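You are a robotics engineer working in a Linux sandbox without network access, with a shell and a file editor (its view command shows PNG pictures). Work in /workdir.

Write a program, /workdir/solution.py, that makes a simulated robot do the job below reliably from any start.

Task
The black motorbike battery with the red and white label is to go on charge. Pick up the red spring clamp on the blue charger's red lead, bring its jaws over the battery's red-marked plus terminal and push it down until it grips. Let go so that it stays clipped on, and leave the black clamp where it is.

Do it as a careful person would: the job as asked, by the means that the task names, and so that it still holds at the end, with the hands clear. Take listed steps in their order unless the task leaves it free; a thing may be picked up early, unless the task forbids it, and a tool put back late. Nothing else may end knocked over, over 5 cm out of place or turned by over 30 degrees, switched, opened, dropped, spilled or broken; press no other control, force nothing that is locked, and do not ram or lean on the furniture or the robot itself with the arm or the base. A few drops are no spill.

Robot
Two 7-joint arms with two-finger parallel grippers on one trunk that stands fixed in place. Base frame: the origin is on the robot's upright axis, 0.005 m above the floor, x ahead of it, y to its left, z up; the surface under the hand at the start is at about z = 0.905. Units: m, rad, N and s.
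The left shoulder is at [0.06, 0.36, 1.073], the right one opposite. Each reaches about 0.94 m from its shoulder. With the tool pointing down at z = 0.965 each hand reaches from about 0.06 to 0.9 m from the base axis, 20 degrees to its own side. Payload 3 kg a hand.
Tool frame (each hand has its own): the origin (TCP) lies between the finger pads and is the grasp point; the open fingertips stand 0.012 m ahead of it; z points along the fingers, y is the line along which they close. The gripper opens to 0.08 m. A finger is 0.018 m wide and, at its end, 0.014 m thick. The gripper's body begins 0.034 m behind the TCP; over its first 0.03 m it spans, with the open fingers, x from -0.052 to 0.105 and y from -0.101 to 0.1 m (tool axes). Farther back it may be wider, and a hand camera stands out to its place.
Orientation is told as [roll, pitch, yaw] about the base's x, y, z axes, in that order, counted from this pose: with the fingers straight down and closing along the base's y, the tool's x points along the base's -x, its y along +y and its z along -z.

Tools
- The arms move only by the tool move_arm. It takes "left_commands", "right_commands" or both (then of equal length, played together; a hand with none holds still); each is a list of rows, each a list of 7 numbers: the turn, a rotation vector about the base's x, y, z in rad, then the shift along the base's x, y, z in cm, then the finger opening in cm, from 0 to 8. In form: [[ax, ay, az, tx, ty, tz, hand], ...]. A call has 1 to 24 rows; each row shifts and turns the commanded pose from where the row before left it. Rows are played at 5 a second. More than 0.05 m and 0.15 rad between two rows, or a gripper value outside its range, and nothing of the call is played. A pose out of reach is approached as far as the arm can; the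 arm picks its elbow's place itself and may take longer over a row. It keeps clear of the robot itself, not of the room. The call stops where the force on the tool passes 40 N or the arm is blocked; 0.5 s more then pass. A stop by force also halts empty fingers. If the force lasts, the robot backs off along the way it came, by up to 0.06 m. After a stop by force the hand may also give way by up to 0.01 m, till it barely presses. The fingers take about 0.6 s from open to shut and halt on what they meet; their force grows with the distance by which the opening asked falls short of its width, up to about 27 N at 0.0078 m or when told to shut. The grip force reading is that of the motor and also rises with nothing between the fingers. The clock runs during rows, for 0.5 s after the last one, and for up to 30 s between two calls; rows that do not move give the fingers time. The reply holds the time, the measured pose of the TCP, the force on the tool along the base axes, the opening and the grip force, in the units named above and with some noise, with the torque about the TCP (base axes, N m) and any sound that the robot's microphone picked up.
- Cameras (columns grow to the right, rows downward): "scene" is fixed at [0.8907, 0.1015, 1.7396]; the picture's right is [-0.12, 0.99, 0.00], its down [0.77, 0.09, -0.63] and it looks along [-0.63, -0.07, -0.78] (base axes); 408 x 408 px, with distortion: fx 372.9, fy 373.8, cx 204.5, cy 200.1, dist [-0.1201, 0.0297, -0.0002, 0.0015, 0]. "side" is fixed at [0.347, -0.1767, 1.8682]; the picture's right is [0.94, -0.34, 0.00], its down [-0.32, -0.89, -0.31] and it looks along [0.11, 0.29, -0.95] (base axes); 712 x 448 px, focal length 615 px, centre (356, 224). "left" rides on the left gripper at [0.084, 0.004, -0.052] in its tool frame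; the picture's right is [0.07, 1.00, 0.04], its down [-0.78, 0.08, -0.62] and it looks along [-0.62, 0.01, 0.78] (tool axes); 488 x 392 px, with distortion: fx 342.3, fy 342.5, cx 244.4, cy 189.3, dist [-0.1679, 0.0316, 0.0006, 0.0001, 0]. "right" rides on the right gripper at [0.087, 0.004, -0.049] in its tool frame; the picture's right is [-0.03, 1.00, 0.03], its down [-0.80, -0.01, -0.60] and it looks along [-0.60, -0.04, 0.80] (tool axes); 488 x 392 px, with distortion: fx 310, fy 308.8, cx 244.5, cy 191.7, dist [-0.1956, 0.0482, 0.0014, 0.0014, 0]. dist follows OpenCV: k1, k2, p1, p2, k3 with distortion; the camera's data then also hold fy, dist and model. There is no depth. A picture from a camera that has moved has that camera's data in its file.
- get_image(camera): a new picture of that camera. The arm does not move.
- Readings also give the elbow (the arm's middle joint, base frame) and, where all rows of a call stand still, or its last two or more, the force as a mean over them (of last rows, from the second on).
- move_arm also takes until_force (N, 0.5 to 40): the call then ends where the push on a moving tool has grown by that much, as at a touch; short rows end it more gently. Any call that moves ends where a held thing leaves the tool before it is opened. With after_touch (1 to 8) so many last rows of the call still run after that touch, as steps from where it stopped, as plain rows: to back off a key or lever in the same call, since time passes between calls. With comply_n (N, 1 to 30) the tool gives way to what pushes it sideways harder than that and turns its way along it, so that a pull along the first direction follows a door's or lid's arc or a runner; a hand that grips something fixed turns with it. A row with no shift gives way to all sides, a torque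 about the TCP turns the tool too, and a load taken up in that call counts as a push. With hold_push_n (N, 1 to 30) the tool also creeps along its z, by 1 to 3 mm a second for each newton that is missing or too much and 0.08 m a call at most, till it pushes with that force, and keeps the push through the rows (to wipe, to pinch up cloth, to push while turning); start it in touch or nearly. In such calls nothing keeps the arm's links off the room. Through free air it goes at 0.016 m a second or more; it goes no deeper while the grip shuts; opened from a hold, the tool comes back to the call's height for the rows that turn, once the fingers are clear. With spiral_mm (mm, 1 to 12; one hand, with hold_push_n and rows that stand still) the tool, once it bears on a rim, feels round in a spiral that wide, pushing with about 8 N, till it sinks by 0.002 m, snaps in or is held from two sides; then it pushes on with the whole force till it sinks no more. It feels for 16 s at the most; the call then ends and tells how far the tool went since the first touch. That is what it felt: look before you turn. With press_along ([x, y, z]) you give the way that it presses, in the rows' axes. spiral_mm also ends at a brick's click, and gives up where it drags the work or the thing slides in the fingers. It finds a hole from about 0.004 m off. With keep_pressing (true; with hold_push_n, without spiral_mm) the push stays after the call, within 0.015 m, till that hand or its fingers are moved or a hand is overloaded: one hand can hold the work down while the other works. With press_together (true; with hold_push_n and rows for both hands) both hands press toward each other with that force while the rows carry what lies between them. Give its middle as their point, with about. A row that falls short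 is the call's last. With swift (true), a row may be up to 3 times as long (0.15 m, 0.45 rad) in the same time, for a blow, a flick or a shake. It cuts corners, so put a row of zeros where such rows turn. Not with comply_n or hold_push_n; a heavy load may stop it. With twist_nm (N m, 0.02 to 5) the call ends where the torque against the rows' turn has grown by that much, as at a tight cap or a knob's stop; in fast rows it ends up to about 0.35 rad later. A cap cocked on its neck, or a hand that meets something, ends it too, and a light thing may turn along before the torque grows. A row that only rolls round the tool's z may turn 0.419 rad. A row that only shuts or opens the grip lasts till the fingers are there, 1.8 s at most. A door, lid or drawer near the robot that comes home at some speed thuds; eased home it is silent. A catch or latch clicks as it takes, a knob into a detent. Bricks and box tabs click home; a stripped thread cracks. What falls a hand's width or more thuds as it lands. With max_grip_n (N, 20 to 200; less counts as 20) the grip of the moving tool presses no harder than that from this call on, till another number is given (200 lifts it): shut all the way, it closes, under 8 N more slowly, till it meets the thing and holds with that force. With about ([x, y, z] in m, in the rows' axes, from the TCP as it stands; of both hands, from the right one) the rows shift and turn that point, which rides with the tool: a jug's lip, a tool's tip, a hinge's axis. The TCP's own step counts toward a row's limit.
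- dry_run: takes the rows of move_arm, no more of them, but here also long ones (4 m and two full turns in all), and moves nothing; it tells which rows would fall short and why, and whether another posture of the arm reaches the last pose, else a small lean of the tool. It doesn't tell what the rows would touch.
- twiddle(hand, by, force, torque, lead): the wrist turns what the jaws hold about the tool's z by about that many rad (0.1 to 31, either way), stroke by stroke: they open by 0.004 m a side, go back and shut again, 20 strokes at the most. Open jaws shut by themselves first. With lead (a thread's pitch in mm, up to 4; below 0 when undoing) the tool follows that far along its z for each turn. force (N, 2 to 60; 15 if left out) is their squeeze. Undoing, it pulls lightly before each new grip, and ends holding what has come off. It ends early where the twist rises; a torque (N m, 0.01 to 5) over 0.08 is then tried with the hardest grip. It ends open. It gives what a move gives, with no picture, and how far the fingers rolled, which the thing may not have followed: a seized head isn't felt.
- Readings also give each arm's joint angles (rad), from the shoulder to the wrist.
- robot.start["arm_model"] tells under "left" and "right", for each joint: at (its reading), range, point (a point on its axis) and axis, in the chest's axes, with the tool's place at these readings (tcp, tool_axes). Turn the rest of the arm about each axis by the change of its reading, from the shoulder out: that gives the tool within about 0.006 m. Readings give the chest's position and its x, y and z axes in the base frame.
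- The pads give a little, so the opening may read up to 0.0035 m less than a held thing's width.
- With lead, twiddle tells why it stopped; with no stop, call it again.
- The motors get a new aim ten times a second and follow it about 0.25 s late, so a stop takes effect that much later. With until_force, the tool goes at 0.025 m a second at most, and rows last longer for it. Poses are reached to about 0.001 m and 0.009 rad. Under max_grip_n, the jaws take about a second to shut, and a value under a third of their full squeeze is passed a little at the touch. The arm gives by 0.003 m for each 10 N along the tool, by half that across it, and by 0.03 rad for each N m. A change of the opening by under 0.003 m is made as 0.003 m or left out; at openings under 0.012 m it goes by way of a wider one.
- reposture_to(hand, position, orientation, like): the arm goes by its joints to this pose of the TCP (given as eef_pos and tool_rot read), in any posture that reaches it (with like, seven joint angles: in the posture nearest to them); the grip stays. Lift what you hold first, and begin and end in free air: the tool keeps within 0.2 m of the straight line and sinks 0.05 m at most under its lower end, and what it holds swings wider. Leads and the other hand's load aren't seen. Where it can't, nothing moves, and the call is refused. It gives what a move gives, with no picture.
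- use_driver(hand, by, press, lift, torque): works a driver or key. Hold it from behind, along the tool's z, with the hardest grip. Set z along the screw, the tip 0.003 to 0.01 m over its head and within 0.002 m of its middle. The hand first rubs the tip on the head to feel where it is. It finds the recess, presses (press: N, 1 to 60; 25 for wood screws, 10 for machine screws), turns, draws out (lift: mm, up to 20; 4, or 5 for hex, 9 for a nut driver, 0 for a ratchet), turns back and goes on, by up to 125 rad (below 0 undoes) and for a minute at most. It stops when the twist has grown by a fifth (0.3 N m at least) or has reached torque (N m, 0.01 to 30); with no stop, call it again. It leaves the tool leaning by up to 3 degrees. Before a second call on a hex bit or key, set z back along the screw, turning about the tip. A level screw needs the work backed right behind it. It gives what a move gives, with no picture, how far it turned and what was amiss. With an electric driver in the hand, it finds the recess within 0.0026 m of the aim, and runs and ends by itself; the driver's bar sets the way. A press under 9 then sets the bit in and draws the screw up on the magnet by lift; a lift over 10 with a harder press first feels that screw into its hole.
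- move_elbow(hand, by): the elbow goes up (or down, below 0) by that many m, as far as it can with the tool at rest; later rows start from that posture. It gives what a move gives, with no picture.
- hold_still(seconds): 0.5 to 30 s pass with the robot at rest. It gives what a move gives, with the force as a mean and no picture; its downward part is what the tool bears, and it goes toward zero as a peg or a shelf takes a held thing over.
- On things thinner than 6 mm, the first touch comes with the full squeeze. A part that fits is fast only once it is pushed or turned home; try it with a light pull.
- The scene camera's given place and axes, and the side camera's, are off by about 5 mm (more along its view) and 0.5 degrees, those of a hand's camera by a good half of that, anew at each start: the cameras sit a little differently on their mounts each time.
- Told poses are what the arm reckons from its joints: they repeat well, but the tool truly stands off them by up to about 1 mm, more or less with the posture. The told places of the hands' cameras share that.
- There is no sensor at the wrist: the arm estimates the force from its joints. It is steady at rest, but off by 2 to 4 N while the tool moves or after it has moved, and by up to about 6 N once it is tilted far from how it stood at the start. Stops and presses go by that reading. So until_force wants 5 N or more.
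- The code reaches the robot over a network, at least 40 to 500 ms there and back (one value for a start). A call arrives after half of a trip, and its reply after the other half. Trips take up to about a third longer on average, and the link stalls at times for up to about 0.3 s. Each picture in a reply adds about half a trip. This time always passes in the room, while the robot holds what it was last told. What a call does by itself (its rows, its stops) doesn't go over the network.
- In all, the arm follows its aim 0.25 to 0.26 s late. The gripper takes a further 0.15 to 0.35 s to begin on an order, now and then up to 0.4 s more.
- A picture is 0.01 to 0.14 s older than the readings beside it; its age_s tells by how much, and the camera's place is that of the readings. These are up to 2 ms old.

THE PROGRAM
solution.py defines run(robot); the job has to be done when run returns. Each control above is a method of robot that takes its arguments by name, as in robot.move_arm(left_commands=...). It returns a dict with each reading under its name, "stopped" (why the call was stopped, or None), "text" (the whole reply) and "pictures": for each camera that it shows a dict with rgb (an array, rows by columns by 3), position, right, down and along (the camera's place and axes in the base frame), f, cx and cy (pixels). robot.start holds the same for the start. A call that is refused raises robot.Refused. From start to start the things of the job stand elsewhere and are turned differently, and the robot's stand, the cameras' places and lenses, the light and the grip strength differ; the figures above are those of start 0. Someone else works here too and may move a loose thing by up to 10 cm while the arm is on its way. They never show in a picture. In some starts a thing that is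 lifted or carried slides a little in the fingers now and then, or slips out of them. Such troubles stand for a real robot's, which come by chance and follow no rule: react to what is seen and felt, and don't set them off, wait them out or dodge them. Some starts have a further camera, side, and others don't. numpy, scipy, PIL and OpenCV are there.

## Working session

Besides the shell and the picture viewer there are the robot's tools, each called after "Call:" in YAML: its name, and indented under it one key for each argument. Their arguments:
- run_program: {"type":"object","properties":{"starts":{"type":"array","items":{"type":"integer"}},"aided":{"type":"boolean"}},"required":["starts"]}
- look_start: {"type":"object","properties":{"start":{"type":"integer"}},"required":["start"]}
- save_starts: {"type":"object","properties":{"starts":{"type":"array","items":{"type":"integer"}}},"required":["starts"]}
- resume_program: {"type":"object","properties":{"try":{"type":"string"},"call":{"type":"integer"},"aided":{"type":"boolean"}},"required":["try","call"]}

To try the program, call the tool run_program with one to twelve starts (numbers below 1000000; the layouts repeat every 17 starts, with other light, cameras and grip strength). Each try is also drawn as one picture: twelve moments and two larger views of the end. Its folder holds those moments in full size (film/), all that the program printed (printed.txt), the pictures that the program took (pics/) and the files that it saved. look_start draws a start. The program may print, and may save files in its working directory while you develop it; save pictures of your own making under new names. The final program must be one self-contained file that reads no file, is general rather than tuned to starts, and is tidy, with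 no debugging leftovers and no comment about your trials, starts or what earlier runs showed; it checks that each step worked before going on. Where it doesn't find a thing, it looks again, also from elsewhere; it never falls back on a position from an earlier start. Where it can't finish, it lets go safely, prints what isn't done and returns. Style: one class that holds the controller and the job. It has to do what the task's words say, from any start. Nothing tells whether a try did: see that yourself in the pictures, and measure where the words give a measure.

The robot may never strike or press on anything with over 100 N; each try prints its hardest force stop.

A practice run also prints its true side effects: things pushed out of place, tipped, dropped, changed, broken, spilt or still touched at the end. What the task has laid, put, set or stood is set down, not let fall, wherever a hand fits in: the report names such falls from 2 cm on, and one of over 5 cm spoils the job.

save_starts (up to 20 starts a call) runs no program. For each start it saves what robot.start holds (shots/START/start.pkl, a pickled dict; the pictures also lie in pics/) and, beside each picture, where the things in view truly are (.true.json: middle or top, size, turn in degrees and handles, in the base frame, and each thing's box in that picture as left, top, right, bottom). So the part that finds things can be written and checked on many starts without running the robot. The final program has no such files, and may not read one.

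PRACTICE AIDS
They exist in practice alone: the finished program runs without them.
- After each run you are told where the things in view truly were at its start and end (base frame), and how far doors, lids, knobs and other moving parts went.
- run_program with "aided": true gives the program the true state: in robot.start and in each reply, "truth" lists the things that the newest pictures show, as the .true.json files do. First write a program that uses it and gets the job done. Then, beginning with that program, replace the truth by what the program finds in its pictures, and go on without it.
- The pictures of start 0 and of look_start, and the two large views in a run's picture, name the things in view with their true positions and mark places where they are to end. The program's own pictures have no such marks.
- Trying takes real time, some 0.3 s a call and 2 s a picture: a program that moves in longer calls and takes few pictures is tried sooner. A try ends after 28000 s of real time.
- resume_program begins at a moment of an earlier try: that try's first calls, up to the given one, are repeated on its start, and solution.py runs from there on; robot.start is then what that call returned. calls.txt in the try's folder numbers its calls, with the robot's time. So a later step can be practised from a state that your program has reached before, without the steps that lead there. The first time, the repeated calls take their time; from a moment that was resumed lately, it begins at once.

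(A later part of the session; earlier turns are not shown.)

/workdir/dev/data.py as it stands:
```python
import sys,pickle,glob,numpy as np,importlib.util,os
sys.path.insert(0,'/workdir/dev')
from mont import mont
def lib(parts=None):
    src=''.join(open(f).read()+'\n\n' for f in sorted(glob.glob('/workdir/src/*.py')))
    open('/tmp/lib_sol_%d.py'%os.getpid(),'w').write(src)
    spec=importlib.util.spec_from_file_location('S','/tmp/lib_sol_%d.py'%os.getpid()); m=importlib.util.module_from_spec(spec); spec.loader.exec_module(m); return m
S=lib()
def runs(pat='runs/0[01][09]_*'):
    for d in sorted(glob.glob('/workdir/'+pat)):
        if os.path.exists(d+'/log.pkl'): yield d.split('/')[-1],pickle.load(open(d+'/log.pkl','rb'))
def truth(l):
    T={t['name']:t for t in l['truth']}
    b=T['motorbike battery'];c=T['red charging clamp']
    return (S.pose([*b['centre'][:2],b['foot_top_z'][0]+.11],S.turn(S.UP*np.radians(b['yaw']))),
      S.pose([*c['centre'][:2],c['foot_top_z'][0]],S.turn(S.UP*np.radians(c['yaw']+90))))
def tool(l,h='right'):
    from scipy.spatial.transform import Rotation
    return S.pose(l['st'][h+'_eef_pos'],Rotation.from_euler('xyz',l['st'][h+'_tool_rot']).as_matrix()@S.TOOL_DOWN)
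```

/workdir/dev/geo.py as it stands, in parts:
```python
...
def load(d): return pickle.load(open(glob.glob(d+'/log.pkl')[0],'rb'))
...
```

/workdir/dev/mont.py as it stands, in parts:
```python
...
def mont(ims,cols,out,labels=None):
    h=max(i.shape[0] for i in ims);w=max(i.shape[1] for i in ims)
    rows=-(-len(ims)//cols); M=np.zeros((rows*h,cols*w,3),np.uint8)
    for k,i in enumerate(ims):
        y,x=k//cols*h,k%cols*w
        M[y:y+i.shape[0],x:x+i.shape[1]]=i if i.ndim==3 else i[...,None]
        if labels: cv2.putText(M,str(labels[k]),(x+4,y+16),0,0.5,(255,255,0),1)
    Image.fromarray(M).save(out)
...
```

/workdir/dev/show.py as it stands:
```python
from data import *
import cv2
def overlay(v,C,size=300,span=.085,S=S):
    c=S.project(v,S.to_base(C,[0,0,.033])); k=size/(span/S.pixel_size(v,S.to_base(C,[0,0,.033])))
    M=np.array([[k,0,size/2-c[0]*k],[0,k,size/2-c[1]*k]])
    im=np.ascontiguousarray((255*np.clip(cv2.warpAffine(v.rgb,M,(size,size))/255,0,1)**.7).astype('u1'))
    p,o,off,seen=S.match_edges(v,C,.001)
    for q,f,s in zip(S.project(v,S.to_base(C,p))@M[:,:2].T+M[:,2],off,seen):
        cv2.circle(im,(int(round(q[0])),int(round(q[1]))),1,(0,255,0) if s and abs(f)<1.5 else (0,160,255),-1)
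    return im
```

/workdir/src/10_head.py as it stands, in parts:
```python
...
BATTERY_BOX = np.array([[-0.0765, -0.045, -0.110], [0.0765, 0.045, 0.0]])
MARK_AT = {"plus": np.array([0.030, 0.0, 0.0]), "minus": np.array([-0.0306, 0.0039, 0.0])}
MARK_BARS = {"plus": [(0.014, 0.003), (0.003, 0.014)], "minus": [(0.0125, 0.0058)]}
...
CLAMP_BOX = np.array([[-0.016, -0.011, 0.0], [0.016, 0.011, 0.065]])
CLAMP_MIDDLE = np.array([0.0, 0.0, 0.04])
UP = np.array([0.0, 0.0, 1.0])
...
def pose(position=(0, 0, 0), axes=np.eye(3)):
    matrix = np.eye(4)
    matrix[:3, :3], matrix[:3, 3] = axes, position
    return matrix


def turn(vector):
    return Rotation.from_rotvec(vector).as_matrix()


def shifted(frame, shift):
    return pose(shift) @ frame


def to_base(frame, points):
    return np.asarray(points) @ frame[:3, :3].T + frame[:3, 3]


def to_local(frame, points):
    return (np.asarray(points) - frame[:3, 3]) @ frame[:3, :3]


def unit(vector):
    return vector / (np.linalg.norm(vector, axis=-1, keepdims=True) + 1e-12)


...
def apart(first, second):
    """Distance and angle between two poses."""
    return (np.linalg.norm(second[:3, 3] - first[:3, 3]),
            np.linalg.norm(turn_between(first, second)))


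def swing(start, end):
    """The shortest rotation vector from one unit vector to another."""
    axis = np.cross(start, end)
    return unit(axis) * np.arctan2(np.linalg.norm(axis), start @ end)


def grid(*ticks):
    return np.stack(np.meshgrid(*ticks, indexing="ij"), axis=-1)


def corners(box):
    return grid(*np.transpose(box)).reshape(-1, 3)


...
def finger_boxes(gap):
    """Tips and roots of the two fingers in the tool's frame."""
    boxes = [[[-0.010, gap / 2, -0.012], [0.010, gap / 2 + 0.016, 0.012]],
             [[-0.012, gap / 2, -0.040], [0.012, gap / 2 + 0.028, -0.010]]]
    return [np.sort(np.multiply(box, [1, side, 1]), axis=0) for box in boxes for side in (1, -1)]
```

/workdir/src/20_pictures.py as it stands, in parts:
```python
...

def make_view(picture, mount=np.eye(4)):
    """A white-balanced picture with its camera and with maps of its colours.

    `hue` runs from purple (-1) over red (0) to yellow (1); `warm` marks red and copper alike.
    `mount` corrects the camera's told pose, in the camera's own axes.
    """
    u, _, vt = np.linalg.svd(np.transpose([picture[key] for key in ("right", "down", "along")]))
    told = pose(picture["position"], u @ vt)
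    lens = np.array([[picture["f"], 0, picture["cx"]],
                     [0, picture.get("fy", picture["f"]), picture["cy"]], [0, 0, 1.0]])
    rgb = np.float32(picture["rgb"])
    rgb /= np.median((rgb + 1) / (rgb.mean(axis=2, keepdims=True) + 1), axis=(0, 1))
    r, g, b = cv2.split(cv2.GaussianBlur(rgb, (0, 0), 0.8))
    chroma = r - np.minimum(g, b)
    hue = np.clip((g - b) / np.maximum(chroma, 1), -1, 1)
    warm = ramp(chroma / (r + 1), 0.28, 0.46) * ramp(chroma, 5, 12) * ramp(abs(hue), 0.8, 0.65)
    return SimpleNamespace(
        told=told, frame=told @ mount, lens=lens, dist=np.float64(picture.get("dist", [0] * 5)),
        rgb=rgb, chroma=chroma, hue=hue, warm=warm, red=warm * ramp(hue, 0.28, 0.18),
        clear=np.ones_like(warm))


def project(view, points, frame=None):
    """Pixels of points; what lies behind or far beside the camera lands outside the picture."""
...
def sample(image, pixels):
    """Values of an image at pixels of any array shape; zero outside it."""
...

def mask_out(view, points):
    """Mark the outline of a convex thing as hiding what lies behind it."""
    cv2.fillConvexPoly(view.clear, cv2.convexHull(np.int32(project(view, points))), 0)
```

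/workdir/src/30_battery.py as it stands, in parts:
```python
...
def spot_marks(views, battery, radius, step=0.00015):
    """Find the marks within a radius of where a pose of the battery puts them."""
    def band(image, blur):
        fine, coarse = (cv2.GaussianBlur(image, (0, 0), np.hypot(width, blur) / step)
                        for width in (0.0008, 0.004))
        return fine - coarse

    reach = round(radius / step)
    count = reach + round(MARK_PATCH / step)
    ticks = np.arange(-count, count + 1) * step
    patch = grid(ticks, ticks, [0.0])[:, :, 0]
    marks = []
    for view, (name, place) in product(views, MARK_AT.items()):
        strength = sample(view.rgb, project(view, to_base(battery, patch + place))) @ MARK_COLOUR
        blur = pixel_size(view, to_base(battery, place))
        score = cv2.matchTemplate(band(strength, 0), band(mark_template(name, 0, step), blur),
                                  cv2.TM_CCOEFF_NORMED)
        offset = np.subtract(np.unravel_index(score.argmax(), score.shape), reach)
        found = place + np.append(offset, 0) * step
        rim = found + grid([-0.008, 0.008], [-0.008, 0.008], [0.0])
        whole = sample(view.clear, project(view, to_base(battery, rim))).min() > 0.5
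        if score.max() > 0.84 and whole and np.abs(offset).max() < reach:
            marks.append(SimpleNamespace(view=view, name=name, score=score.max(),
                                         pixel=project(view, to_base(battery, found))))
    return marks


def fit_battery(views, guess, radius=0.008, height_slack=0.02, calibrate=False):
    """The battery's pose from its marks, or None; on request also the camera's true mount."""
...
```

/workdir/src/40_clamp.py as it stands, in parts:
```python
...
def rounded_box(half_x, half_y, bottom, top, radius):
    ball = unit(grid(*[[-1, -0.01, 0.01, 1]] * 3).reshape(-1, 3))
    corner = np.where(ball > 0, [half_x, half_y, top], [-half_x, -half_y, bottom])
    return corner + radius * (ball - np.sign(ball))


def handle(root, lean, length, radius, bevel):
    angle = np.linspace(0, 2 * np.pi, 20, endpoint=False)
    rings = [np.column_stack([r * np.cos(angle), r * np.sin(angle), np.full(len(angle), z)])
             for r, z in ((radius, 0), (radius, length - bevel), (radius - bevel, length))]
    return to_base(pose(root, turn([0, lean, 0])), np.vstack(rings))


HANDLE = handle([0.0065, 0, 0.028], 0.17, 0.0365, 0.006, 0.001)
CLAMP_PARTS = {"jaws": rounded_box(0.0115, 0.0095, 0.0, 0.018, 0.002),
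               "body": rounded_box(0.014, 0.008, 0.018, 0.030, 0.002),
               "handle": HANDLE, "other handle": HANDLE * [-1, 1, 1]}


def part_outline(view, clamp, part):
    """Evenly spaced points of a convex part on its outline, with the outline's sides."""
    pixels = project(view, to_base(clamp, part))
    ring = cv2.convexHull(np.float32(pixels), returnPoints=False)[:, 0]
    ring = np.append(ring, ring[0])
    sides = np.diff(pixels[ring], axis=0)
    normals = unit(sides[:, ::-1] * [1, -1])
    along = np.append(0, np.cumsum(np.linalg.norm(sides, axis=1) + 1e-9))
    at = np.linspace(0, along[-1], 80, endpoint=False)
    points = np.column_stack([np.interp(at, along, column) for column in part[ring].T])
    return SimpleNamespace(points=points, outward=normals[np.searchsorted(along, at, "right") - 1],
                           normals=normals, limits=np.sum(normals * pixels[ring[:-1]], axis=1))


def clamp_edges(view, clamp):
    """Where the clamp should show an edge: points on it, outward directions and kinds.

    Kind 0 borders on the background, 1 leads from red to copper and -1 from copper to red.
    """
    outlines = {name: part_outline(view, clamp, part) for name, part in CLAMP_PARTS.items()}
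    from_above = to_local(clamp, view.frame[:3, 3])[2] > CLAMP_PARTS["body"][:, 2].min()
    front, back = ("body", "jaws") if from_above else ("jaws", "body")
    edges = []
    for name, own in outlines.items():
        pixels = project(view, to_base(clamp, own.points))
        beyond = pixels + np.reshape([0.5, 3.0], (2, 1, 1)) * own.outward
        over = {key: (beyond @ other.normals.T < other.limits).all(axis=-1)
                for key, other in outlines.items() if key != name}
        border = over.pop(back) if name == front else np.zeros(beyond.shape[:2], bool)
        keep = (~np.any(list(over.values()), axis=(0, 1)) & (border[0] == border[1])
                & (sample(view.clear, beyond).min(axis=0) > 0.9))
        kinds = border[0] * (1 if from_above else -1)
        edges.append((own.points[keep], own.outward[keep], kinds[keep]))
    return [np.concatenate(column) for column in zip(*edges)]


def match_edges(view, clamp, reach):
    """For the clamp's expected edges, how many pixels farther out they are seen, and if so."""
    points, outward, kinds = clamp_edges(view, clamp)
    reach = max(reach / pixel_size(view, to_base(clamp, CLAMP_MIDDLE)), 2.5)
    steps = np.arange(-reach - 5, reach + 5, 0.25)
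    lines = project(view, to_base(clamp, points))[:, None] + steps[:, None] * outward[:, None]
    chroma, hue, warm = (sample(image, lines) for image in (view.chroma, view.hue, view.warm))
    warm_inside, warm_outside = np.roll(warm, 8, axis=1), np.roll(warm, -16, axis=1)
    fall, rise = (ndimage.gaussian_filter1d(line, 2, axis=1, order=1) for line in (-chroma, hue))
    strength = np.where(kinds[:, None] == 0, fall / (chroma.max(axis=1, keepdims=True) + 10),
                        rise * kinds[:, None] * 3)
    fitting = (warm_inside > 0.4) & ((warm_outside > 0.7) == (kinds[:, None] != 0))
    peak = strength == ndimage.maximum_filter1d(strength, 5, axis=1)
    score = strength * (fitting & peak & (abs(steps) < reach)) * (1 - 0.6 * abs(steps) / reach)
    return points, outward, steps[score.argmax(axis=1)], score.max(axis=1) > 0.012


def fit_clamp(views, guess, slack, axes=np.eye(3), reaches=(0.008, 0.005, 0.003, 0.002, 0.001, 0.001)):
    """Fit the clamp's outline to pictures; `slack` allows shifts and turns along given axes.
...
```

```bash
cd /workdir && python3 - <<'E'
s=open('src/40_clamp.py').read()
a=s.index('    chroma, hue, warm = (sample'); b=s.index('    fitting = ')
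s=s[:a]+'''    rgb, chroma, hue, warm = (sample(image, lines)
                              for image in (view.rgb, view.chroma, view.hue, view.warm))
    d_rgb, d_chroma, d_hue = (ndimage.gaussian_filter1d(line, 3, axis=1, order=1)
                              for line in (rgb, chroma, hue))
    contrast = np.linalg.norm(d_rgb, axis=-1)
    contrast /= contrast.max(axis=1, keepdims=True) + 1
    fading = d_chroma < -0.008 * (chroma.max(axis=1, keepdims=True) + 10)
    strength = np.where(kinds[:, None] == 0, contrast * fading, 40 * d_hue * kinds[:, None])
    warm_inside, warm_outside = np.roll(warm, 8, axis=1), np.roll(warm, -16, axis=1)
'''+s[b:]
s=s.replace('score.max(axis=1) > 0.012','score.max(axis=1) > 0.15')
s=s.replace('handle([0.0065, 0, 0.028], 0.17, 0.0365, 0.006, 0.001)','handle([0.0066, 0, 0.028], 0.172, 0.0376, 0.0058, 0.0015)')
s=s.replace('rounded_box(0.0115, 0.0095, 0.0, 0.018, 0.002)','rounded_box(0.0117, 0.0098, 0.0, 0.018, 0.0018)').replace('rounded_box(0.014, 0.008, 0.018, 0.030, 0.002)','rounded_box(0.0148, 0.0078, 0.0179, 0.0319, 0.0029)')
open('src/40_clamp.py','w').write(s)
E
cat > dev/t7.py <<'E'
from show import *
np.set_printoptions(precision=2,suppress=True,linewidth=200)
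E=[]
for n,L in runs('runs/010*'):
    D={l['tag']:l for l in L}; B,C=truth(D['pressed']); T=tool(D['pressed'])
    Bf=S.fit_battery([S.make_view(D[t]['pic']) for t in('bat0','bat1')],B,.014).pose
    v=S.make_view(D['pressed']['pic']); C=S.shifted(C,(Bf-B)[:3,3])
    f=S.fit_clamp([v],C,[.01,.005,.01,.01,.2,.01],T[:3,:3]); foot=f.pose[:3,3]; post=S.to_base(Bf,S.POST_TOP); eye=v.frame[:3,3]
    f2=eye+(foot-eye)*(post[2]-eye[2])/(foot[2]-eye[2]); A=S.turn(S.UP*np.arctan2(T[1,0],T[0,0]))
    e=[*(A.T@(foot-post)*1e3),*(A.T@(f2-post)*1e3)[:2],*np.degrees(A.T@S.swing(S.UP,f.pose[:3,2]))[:2],f.quality]; E.append(e); print(n,np.array(e))
print(np.mean(E,0),np.std(E,0))
E
python3 dev/t7.py
```

```text
010_start1 [ 0.94 -1.01 -0.18  1.12 -1.    0.17 -0.08  0.91]
010_start10 [ 1.31 -1.04  0.18  1.14 -1.04  0.22 -0.29  0.95]
010_start12 [1.13 1.12 0.76 0.4  1.05 0.04 0.3  0.93]
010_start13 [ 0.11  0.9   0.58 -0.46  0.94 -0.02 -0.14  0.94]
010_start16 [ 0.7  -0.78  0.46  0.3  -0.78 -0.02 -0.38  0.88]
010_start2 [ 0.11 -2.04  0.2  -0.09 -2.04  0.43  0.24  0.95]
010_start3 [ 0.57  1.11  0.63  0.16  1.08  0.13 -0.35  0.88]
010_start35 [ 0.36 -0.96  0.24  0.13 -0.97 -0.16  0.78  0.89]
010_start4 [-0.43 -0.78  0.97 -1.31 -0.72  0.02 -0.54  0.91]
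010_start5 [-0.78  0.73  0.02 -0.79  0.73 -0.02 -0.67  0.95]
010_start7 [-0.86 -0.3   0.46 -1.32 -0.31  0.21  1.18  0.82]
010_start8 [ 0.15 -1.1   1.05 -0.87 -1.06 -0.03 -0.39  0.92]
[ 0.28 -0.35  0.45 -0.13 -0.34  0.08 -0.03  0.91] [0.68 1.   0.36 0.8  0.99 0.15 0.53 0.04]
```

```bash
cd /workdir && sed 's/A=S.turn(S.UP\*np.arctan2(T\[1,0\],T\[0,0\]))/A=B[:3,:3]/' dev/t7.py > dev/t7b.py && python3 dev/t7b.py
```

```text
010_start1 [-0.23 -1.36 -0.18 -0.13 -1.5   0.04 -0.18  0.91]
010_start10 [ 0.13 -1.67  0.18  0.02 -1.54 -0.06 -0.35  0.95]
010_start12 [-0.42 -1.54  0.76  0.18 -1.11  0.12 -0.28  0.93]
010_start13 [-0.52 -0.74  0.58 -0.04 -1.05  0.08  0.11  0.94]
010_start16 [ 0.81 -0.68  0.46  0.41 -0.73  0.03 -0.38  0.88]
010_start2 [ 0.7  -1.92  0.2   0.51 -1.97  0.34  0.36  0.95]
010_start3 [-0.57 -1.11  0.63 -0.16 -1.08 -0.13  0.35  0.88]
010_start35 [-0.55 -0.87  0.24 -0.69 -0.69  0.52  0.6   0.89]
010_start4 [ 0.31 -0.83  0.97 -0.31 -1.46  0.42 -0.34  0.91]
010_start5 [-0.27 -1.03  0.02 -0.26 -1.05  0.59  0.3   0.95]
010_start7 [ 0.17 -0.9   0.46  0.1  -1.35 -1.13  0.39  0.82]
010_start8 [ 0.42 -1.02  1.05 -0.56 -1.25  0.07 -0.39  0.92]
[-0.   -1.14  0.45 -0.08 -1.23  0.07  0.02  0.91] [0.47 0.38 0.36 0.34 0.35 0.43 0.35 0.04]
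```

```bash
cd /workdir && python3 - <<'E'
s=open('src/10_head.py').read()
s=s.replace('np.array([0.030, 0.0, 0.0]), "minus": np.array([-0.0306, 0.0039, 0.0])','np.array([0.030, 0.0012, 0]), "minus": np.array([-0.0306, 0.0051, 0])')
open('src/10_head.py','w').write(s)

s=open('src/20_pictures.py').read()
s=s.replace('def make_view(picture, mount=np.eye(4)):','def make_view(picture, mount=np.eye(4), screens=()):')
s=s.replace('''in the camera's own axes.
''','''in the camera's own axes.
    `screens` lists (name, pose, box) of things that hide what lies behind them.
''')
s=s.replace('clear=np.ones_like(warm))','screens=list(screens))')
a=s.index('def mask_out')
s=s[:a]+'''def in_sight(view, points, thing=None):
    """Which points of a thing lie in the picture and behind no other thing."""
    pixels = project(view, points)
    seen = ((pixels > 4) & (pixels < np.subtract(view.warm.shape[::-1], 5))).all(axis=-1)
    for name, frame, box in view.screens:
        if name != thing:
            eye = to_local(frame, view.frame[:3, 3])
            ray = to_local(frame, points) - eye + 1e-12
            cuts = (box[0] - eye) / ray, (box[1] - eye) / ray
            enter, leave = np.minimum(*cuts).max(axis=-1), np.maximum(*cuts).min(axis=-1)
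            seen &= np.maximum(enter, 0) > np.minimum(leave, 1)
    return seen


def sight_lines(view, pixels):
    """Unit directions through pixels, in the camera's axes."""
    flat = cv2.undistortPointsIter(np.float64(pixels).reshape(-1, 1, 2), view.lens, view.dist,
                                   None, None, (cv2.TERM_CRITERIA_COUNT, 30, 0))
    return unit(np.insert(flat.reshape(np.shape(pixels)), 2, 1, axis=-1))


def raised_points(views, bench):
    """Points on the edges of what stands on the bench, by matching pictures at trial heights."""
    def window(image):
        return cv2.blur(image, (7, 7))

    heights = bench + np.arange(-0.003, 0.24, 0.003)
    rows, columns = views[0].warm.shape
    knots = grid((np.arange(50) + 0.5) * rows / 50, (np.arange(60) + 0.5) * columns / 60) - 0.5
    textures = []
    for view in views:
        grey = np.log(view.rgb.mean(axis=2) + 20)
        textures.append(cv2.GaussianBlur(grey, (0, 0), 1.0) - cv2.GaussianBlur(grey, (0, 0), 2.0))
    cloud = []
    for view, texture in zip(views, textures):
        eye, energy = view.frame[:3, 3], window(texture ** 2) + 1e-5
        rays = sight_lines(view, knots[..., ::-1]) @ view.frame[:3, :3].T
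        rays /= np.minimum(rays[..., 2:], -0.05)
        match = np.zeros((len(heights), rows, columns), np.float32)
        for layer, height in zip(match, heights):
            scores = []
            for other, its_texture in zip(views, textures):
                if other is not view:
                    pixels = np.float32(project(other, eye + rays * (height - eye[2])))
                    warped = cv2.remap(its_texture, cv2.resize(pixels, (columns, rows)), None,
                                       cv2.INTER_LINEAR)
                    scores.append(window(texture * warped)
                                  / np.sqrt(energy * (window(warped ** 2) + 1e-5)))
            layer[:] = np.mean(scores, axis=0)
        slope = np.hypot(*np.gradient(texture))
        on_edge = slope > 0.8 * cv2.dilate(slope, np.ones((7, 7)))
        best, height = match.max(axis=0), heights[match.argmax(axis=0)]
        sure = on_edge & (best > 0.8) & (best > match[:4].max(axis=0) + 0.25) & (height > bench + 0.015)
        cloud.append(eye + cv2.resize(rays, (columns, rows))[sure] * (height[sure, None] - eye[2]))
    points = np.vstack(cloud)
    support = sum(cKDTree(part).query(points)[0] < 0.004 for part in cloud)
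    return np.unique(np.round(points[support >= 3] / 0.003), axis=0) * 0.003
'''
open('src/20_pictures.py','w').write(s)

s=open('src/30_battery.py').read()
s=s.replace('whole = sample(view.clear, project(view, to_base(battery, rim))).min() > 0.5','whole = in_sight(view, to_base(battery, rim), "battery").all()')
open('src/30_battery.py','w').write(s)

s=open('src/40_clamp.py').read()
s=s.replace('& (sample(view.clear, beyond).min(axis=0) > 0.9))','& in_sight(view, to_base(clamp, own.points), "clamp"))')
s+='''

def seen_share(views, points, colour):
    """How much of a colour map the pictures show at points, on average where they see them."""
    seen = np.array([in_sight(view, points, "clamp") for view in views])
    values = [sample(colour(view), project(view, points)) for view in views]
    return np.sum(values * seen, axis=0) / np.maximum(seen.sum(axis=0), 2)


def thick_red(view):
    """Red patches that are wider than the lead."""
    return cv2.morphologyEx(view.red, cv2.MORPH_OPEN, cv2.getStructuringElement(cv2.MORPH_ELLIPSE, (7, 7)))


def red_spots(views, places, count):
    """The places, well apart, at which the pictures agree on a thick red thing."""
    score = seen_share(views, places, lambda view: cv2.GaussianBlur(thick_red(view), (0, 0), 3))
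    spots = []
    while len(spots) < count and score.max() > 0.45:
        spots.append(places[score.argmax()])
        score[np.linalg.norm((places - spots[-1])[:, :2], axis=1) < 0.04] = 0
    return spots


def resting_guesses(views, spot, ground):
    """The likeliest poses near a spot of a clamp that stands, lies flat or lies on edge."""
    red = np.vstack([grid([-0.011, 0.011], [-0.005, 0.005], [0.026]).reshape(-1, 3),
                     grid([-0.010, 0.010], [0], [0.044]).reshape(-1, 3),
                     grid([-0.014, 0.014], [0], [0.062]).reshape(-1, 3)])
    copper = grid([-0.009, 0.009], [-0.007, 0.007], [0.002]).reshape(-1, 3)
    ticks = np.arange(-0.024, 0.025, 0.004)
    middles = (grid(ticks, ticks, [0]) + [*spot[:2], ground]).reshape(-1, 3)
    for tip, span in (([0, 0, 0], 1), ([np.pi / 2, 0, 0], 2), ([0, np.pi / 2, 0], 2)):
        axes = np.array([turn(UP * yaw) @ turn(tip) for yaw in np.arange(0, span, 1 / 12) * np.pi])
        height = -((corners(CLAMP_BOX) - CLAMP_MIDDLE) @ axes[0].T)[:, 2].min()
        feet = middles[:, None] + UP * height - axes @ CLAMP_MIDDLE
        score = sum(weight * seen_share(views, feet[:, :, None] + points @ axes.transpose(0, 2, 1), colour).mean(axis=-1)
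                    for weight, points, colour in ((1.0, red, thick_red),
                                                   (0.5, copper, lambda view: view.warm - 0.4 * view.red)))
        place, way = np.unravel_index(score.argmax(), score.shape)
        yield pose(feet[place, way], axes[way])


def find_clamp(views, battery):
    """The best fit of the red clamp anywhere on the bench or on the battery, or None."""
    lid = battery[2, 3]
    bench = lid + BATTERY_BOX[0, 2]
    heights = np.array([0.012, 0.027, 0.042])
    on_bench = grid(np.arange(0.2, 1.0, 0.005), np.arange(-0.55, 0.55, 0.005), bench + heights)
    on_lid = to_base(battery, grid(np.arange(-0.08, 0.08, 0.005), np.arange(-0.05, 0.05, 0.005), heights))
    fits = [fit_clamp(views, guess, RESTING_SLACK)
            for places, ground, count in ((on_bench, bench, 4), (on_lid, lid + 0.005, 2))
            for spot in red_spots(views, places.reshape(-1, 3), count)
            for guess in resting_guesses(views, spot, ground)]
    return sorted(fits, key=lambda fit: -fit.quality)
'''
s=s.replace('def part_outline','''RESTING_SLACK = (0.02, 0.02, 0.003, 0.03, 0.03, 1.0)


def part_outline''').replace('[-1, 1, 1]}\n\n\nREST','[-1, 1, 1]}\nREST')
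open('src/40_clamp.py','w').write(s)
E
cat > dev/t8.py <<'E'
from show import *
import time
np.set_printoptions(precision=2,suppress=True,linewidth=200)
ims=[];lab=[]
for n,L in runs():
    L=[l for l in L if l['tag'].startswith('survey')][:4]; B,C=truth(L[0])
    V=[S.make_view(l['pic'],screens=[('finger',tool(l),b) for b in S.finger_boxes(.08)]) for l in L]
    Bf=S.fit_battery(V,B,.014).pose
    for v in V: v.screens.append(('battery',Bf,S.BATTERY_BOX))
    t=time.time(); F=S.find_clamp(V,Bf); t1=time.time()-t
    print(n,'%.1fs'%t1,((F[0].pose-C)-(Bf-B))[:3,3]*1e3,' '.join('%.2f%s'%(f.quality,'' if S.apart(f.pose,C)[0]<.008 and f.pose[2,2]>.9 else '~' if S.apart(f.pose,C)[0]<.08 else '!') for f in F))
    t=time.time(); P=S.raised_points(V,Bf[2,3]-.11)-(Bf-B)[:3,3]; print('     cloud',len(P),'%.1fs'%(time.time()-t))
    im=np.zeros((450,480,3),'u1'); px=lambda p:np.int32(np.c_[(0.35-p[:,1])*600,(1.0-p[:,0])*600])
    for t in L[-1]['truth']:
        if 'size' in t and 'centre' in t: cv2.polylines(im,[px(S.to_base(S.pose(t['centre'],S.turn(S.UP*np.radians(t.get('yaw',0)))),np.array([[1,1,0],[1,-1,0],[-1,-1,0],[-1,1,0]])*t['size']/2))],True,(90,90,90))
    P=P[np.argsort(P[:,2])]; col=cv2.applyColorMap(np.uint8(np.clip((P[:,2]-B[2,3]+.11)/.2,0,1)*255),cv2.COLORMAP_TURBO)[:,0,::-1]
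    for q,c in zip(px(P),col): cv2.circle(im,tuple(map(int,q)),1,tuple(map(int,c)),-1)
    ims.append(im);lab.append(n)
mont(ims,4,'dev/z.png',lab)
E
python3 dev/t8.py
```

```text
009_start26 2.1s [-395.55   53.26   -0.23] 0.29! 0.24! 0.23! 0.23! 0.23! 0.22! 0.21! 0.20! 0.19! 0.14! 0.14! 0.11!
     cloud 1066 1.5s
009_start6 2.1s [ 0.32  0.32 -1.8 ] 0.92 0.34~ 0.27~ 0.25! 0.22! 0.22! 0.21! 0.20! 0.10! 0.10! 0.09! 0.07!
     cloud 1172 1.5s
010_start1 2.2s [-0.33  0.   -0.59] 0.92 0.67~ 0.67~ 0.55~ 0.46~ 0.30! 0.26! 0.25! 0.25~ 0.12! 0.11! 0.04!
     cloud 1249 1.4s
010_start10 2.1s [-0.87 -1.87  0.18] 0.87 0.37~ 0.35~ 0.22! 0.21! 0.20! 0.19! 0.19! 0.15! 0.10! 0.10! 0.05!
     cloud 1870 1.4s
010_start12 2.2s [-0.06  0.24 -1.55] 0.90 0.65~ 0.48~ 0.24! 0.23! 0.23! 0.18! 0.17! 0.16! 0.09! 0.08! 0.05!
     cloud 1886 1.5s
010_start13 1.7s [ 0.28 -0.63 -1.64] 0.88 0.62~ 0.44~ 0.22! 0.22! 0.19! 0.13! 0.09! 0.07!
     cloud 1517 1.4s
010_start16 2.2s [ 0.11 -0.2  -1.38] 0.90 0.59~ 0.59~ 0.52~ 0.35~ 0.23~ 0.22! 0.20! 0.15! 0.15! 0.07! 0.04!
     cloud 1574 1.5s
010_start2 2.6s [ 1.51 -0.07  0.21] 0.90 0.90 0.62~ 0.62~ 0.29! 0.25! 0.25~ 0.24~ 0.16! 0.12! 0.09! 0.08! 0.07! 0.07! 0.04!
     cloud 1124 1.5s
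010_start3 2.7s [-0.41 -1.19 -1.01] 0.89 0.44~ 0.26~ 0.24! 0.23! 0.18! 0.18! 0.18! 0.12! 0.10! 0.09! 0.07! 0.07! 0.06! 0.04!
     cloud 2176 1.5s
010_start35 2.2s [-1.8   0.41 -0.93] 0.89 0.64~ 0.38~ 0.25! 0.22! 0.22! 0.15! 0.13! 0.11! 0.10! 0.08! 0.05!
     cloud 608 1.7s
010_start4 2.3s [-0.22 -1.08 -1.6 ] 0.90~ 0.70~ 0.47~ 0.27! 0.27! 0.23! 0.22! 0.22! 0.13! 0.12! 0.10! 0.07!
     cloud 1763 1.7s
010_start5 1.7s [-1.18 -1.59 -1.77] 0.86 0.35~ 0.27~ 0.24! 0.23! 0.21! 0.18! 0.08! 0.05!
     cloud 1897 1.4s
010_start7 2.6s [ 0.18  0.01 -0.94] 0.92~ 0.55~ 0.23! 0.22! 0.21! 0.20~ 0.19! 0.17! 0.17! 0.10! 0.08! 0.08! 0.05! 0.04! 0.03!
     cloud 1915 1.5s
010_start8 2.1s [-0.53 -0.26 -1.95] 0.91 0.60~ 0.50! 0.46! 0.43! 0.41! 0.40~ 0.36! 0.35! 0.33! 0.20! 0.10!
     cloud 1782 1.5s
```

View /workdir/dev/z.png

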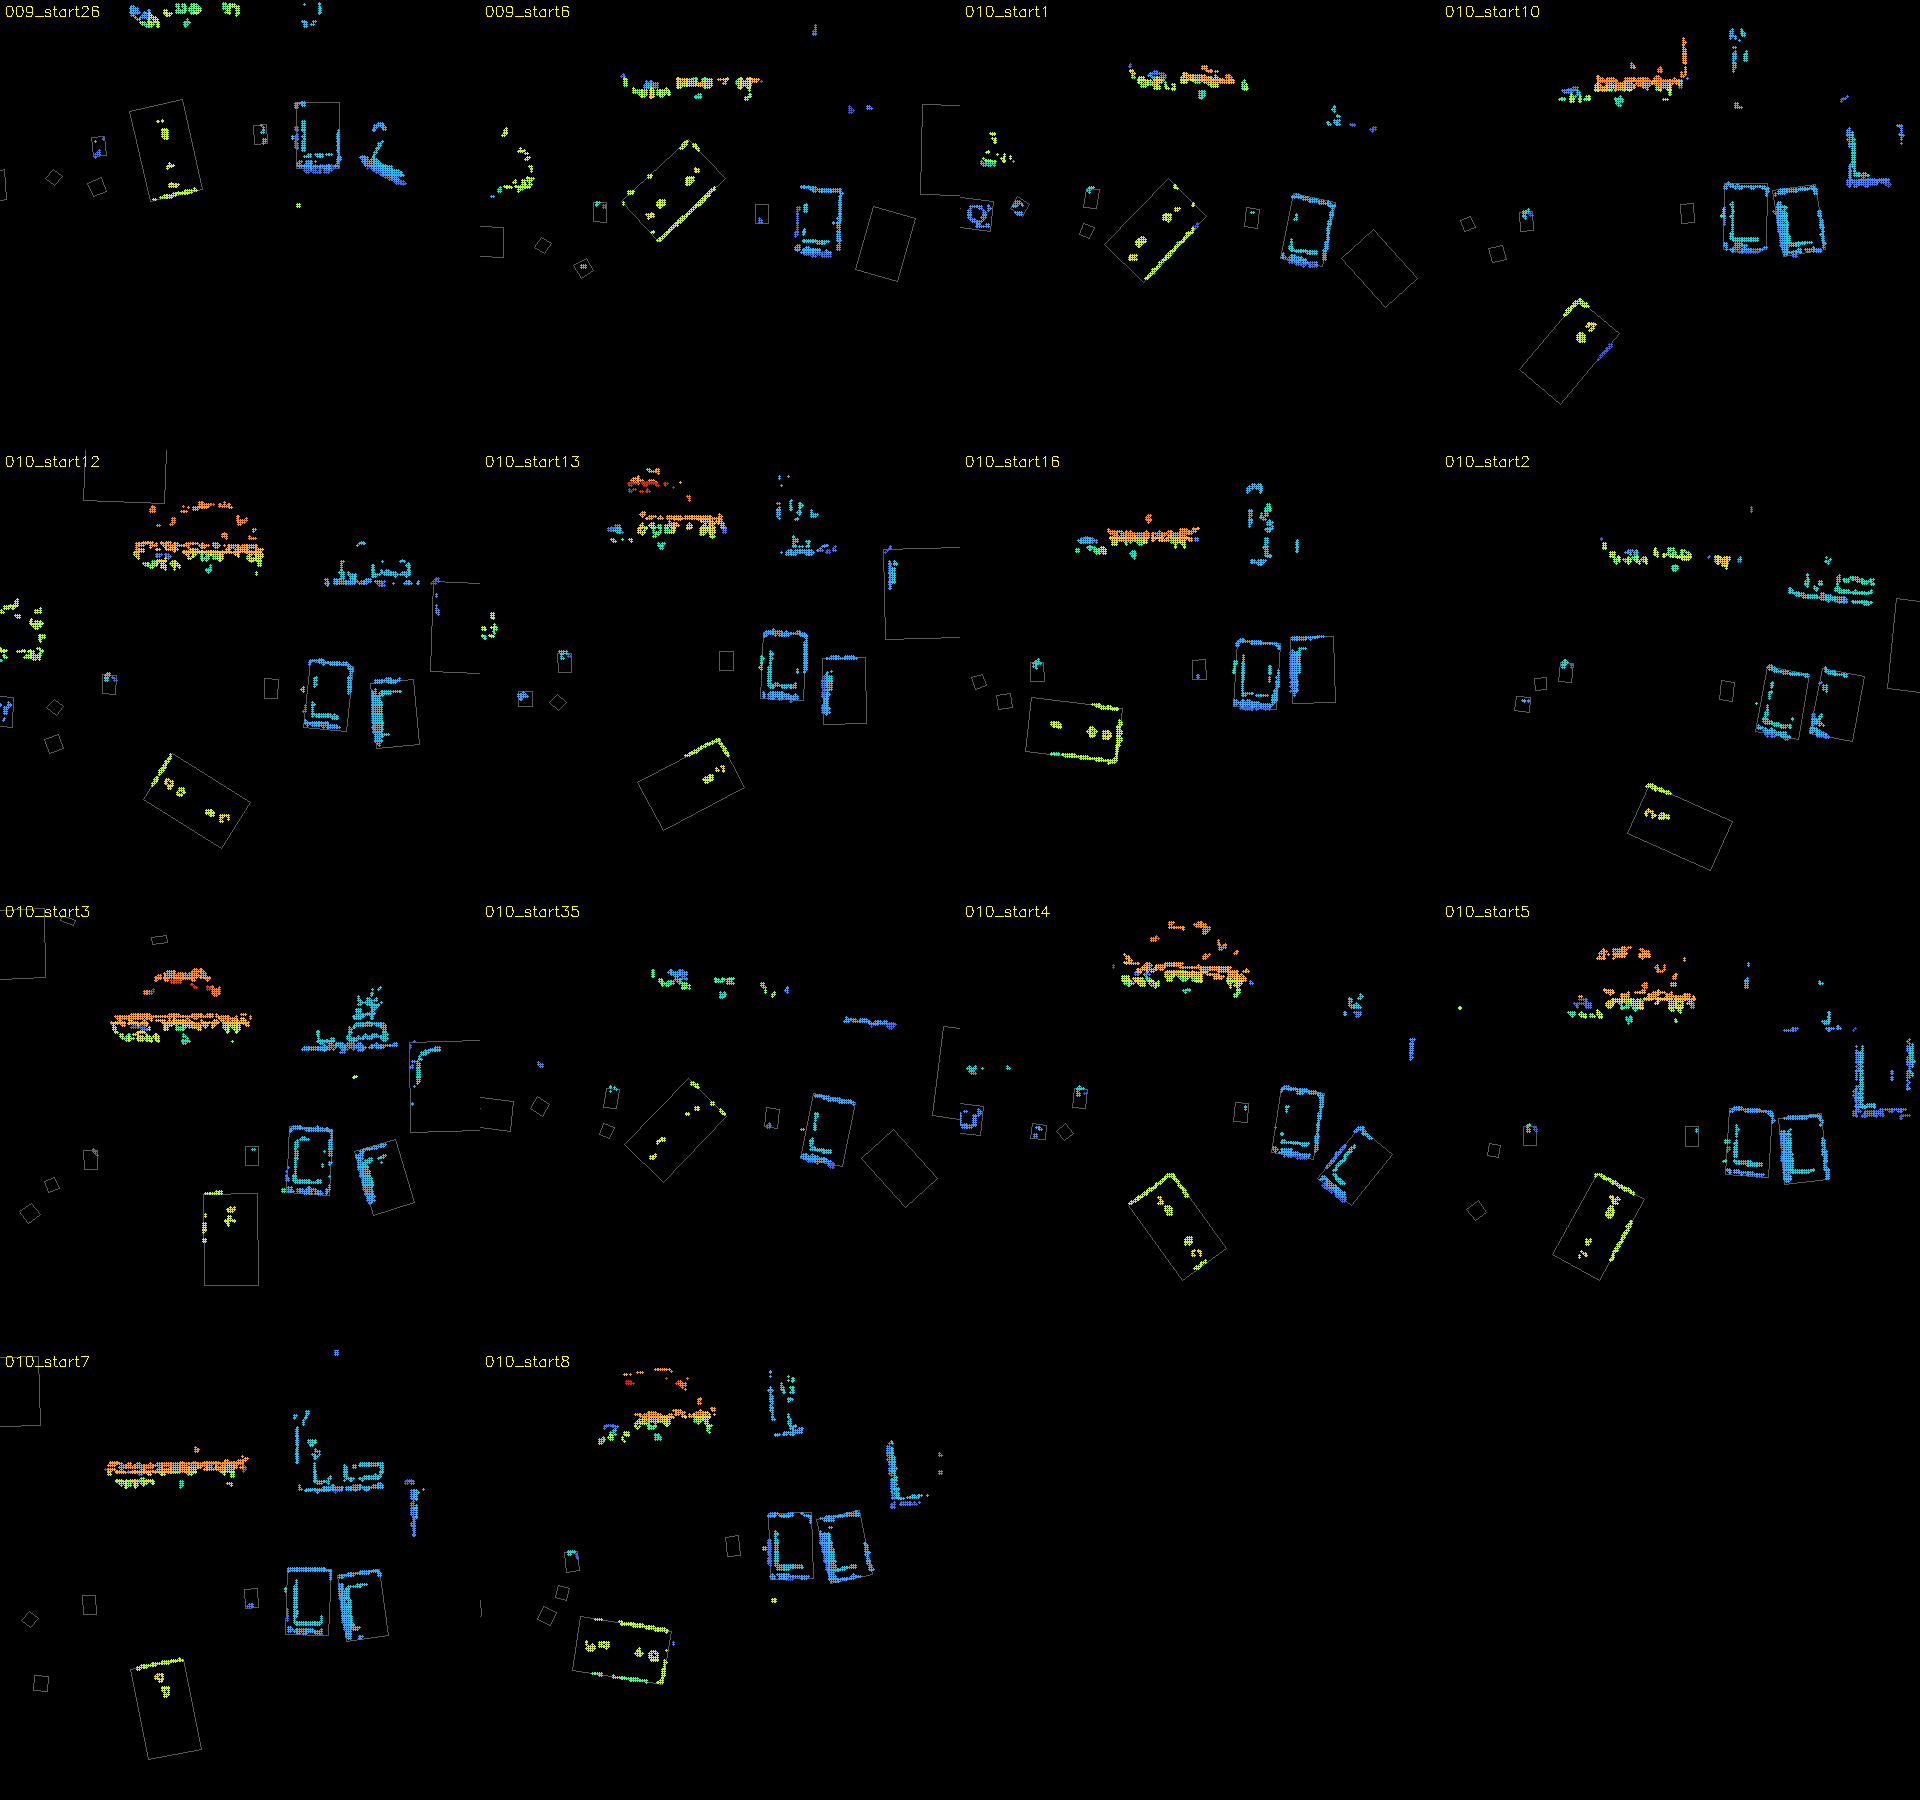

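```bash
cd /workdir && python3 - <<'E'
import json,glob,pickle,numpy as np,collections
tall=collections.defaultdict(list); P=[]
for d in sorted(glob.glob('shots/*')):
    seen=set()
    for f in glob.glob(d+'/pics/*.true.json'):
        J=json.load(open(f)); J=J if isinstance(J,list) else J.get('things',J)
        for t in J:
            if 'foot_top_z' in t and t['foot_top_z'][1]>1.05 and (t['name'],tuple(t['centre'])) not in seen:
                seen.add((t['name'],tuple(t['centre']))); tall[t['name']].append([*t['centre'][:2],*t['foot_top_z'],*t['size'][:2]])
    s=pickle.load(open(d+'/start.pkl','rb')); P.append([*s['left_eef_pos'],*s['right_eef_pos'],*s['right_tool_rot']])
np.set_printoptions(precision=2,suppress=True,linewidth=200)
for k,v in tall.items(): print(k,len(v),np.min(v,0),np.max(v,0))
print(np.min(P,0),np.max(P,0))
E
```

```text
open parts bin 6 [0.93 0.14 1.19 1.24 0.14 0.12] [0.97 0.35 1.2  1.25 0.14 0.12]
fuse 15 [ 0.89 -0.45  1.22  1.23  0.02  0.02] [ 0.91 -0.2   1.24  1.24  0.02  0.02]
bit case 1 [ 0.49 -0.7   0.91  1.19  0.06  0.26] [ 0.49 -0.7   0.91  1.19  0.06  0.26]
M6 x 20 bolt 5 [0.93 0.16 1.21 1.22 0.02 0.01] [0.97 0.26 1.21 1.22 0.02 0.01]
ring terminal 1 [0.93 0.08 1.21 1.21 0.02 0.01] [0.93 0.08 1.21 1.21 0.02 0.01]
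battery charger 1 [0.85 0.07 0.91 1.11 0.24 0.14] [0.85 0.07 0.91 1.11 0.24 0.14]
[ 0.44  0.09  1.22  0.44 -0.33  1.21 -0.01 -0.   -0.  ] [ 0.65  0.36  1.32  0.65 -0.09  1.32  0.    0.    0.  ]
```

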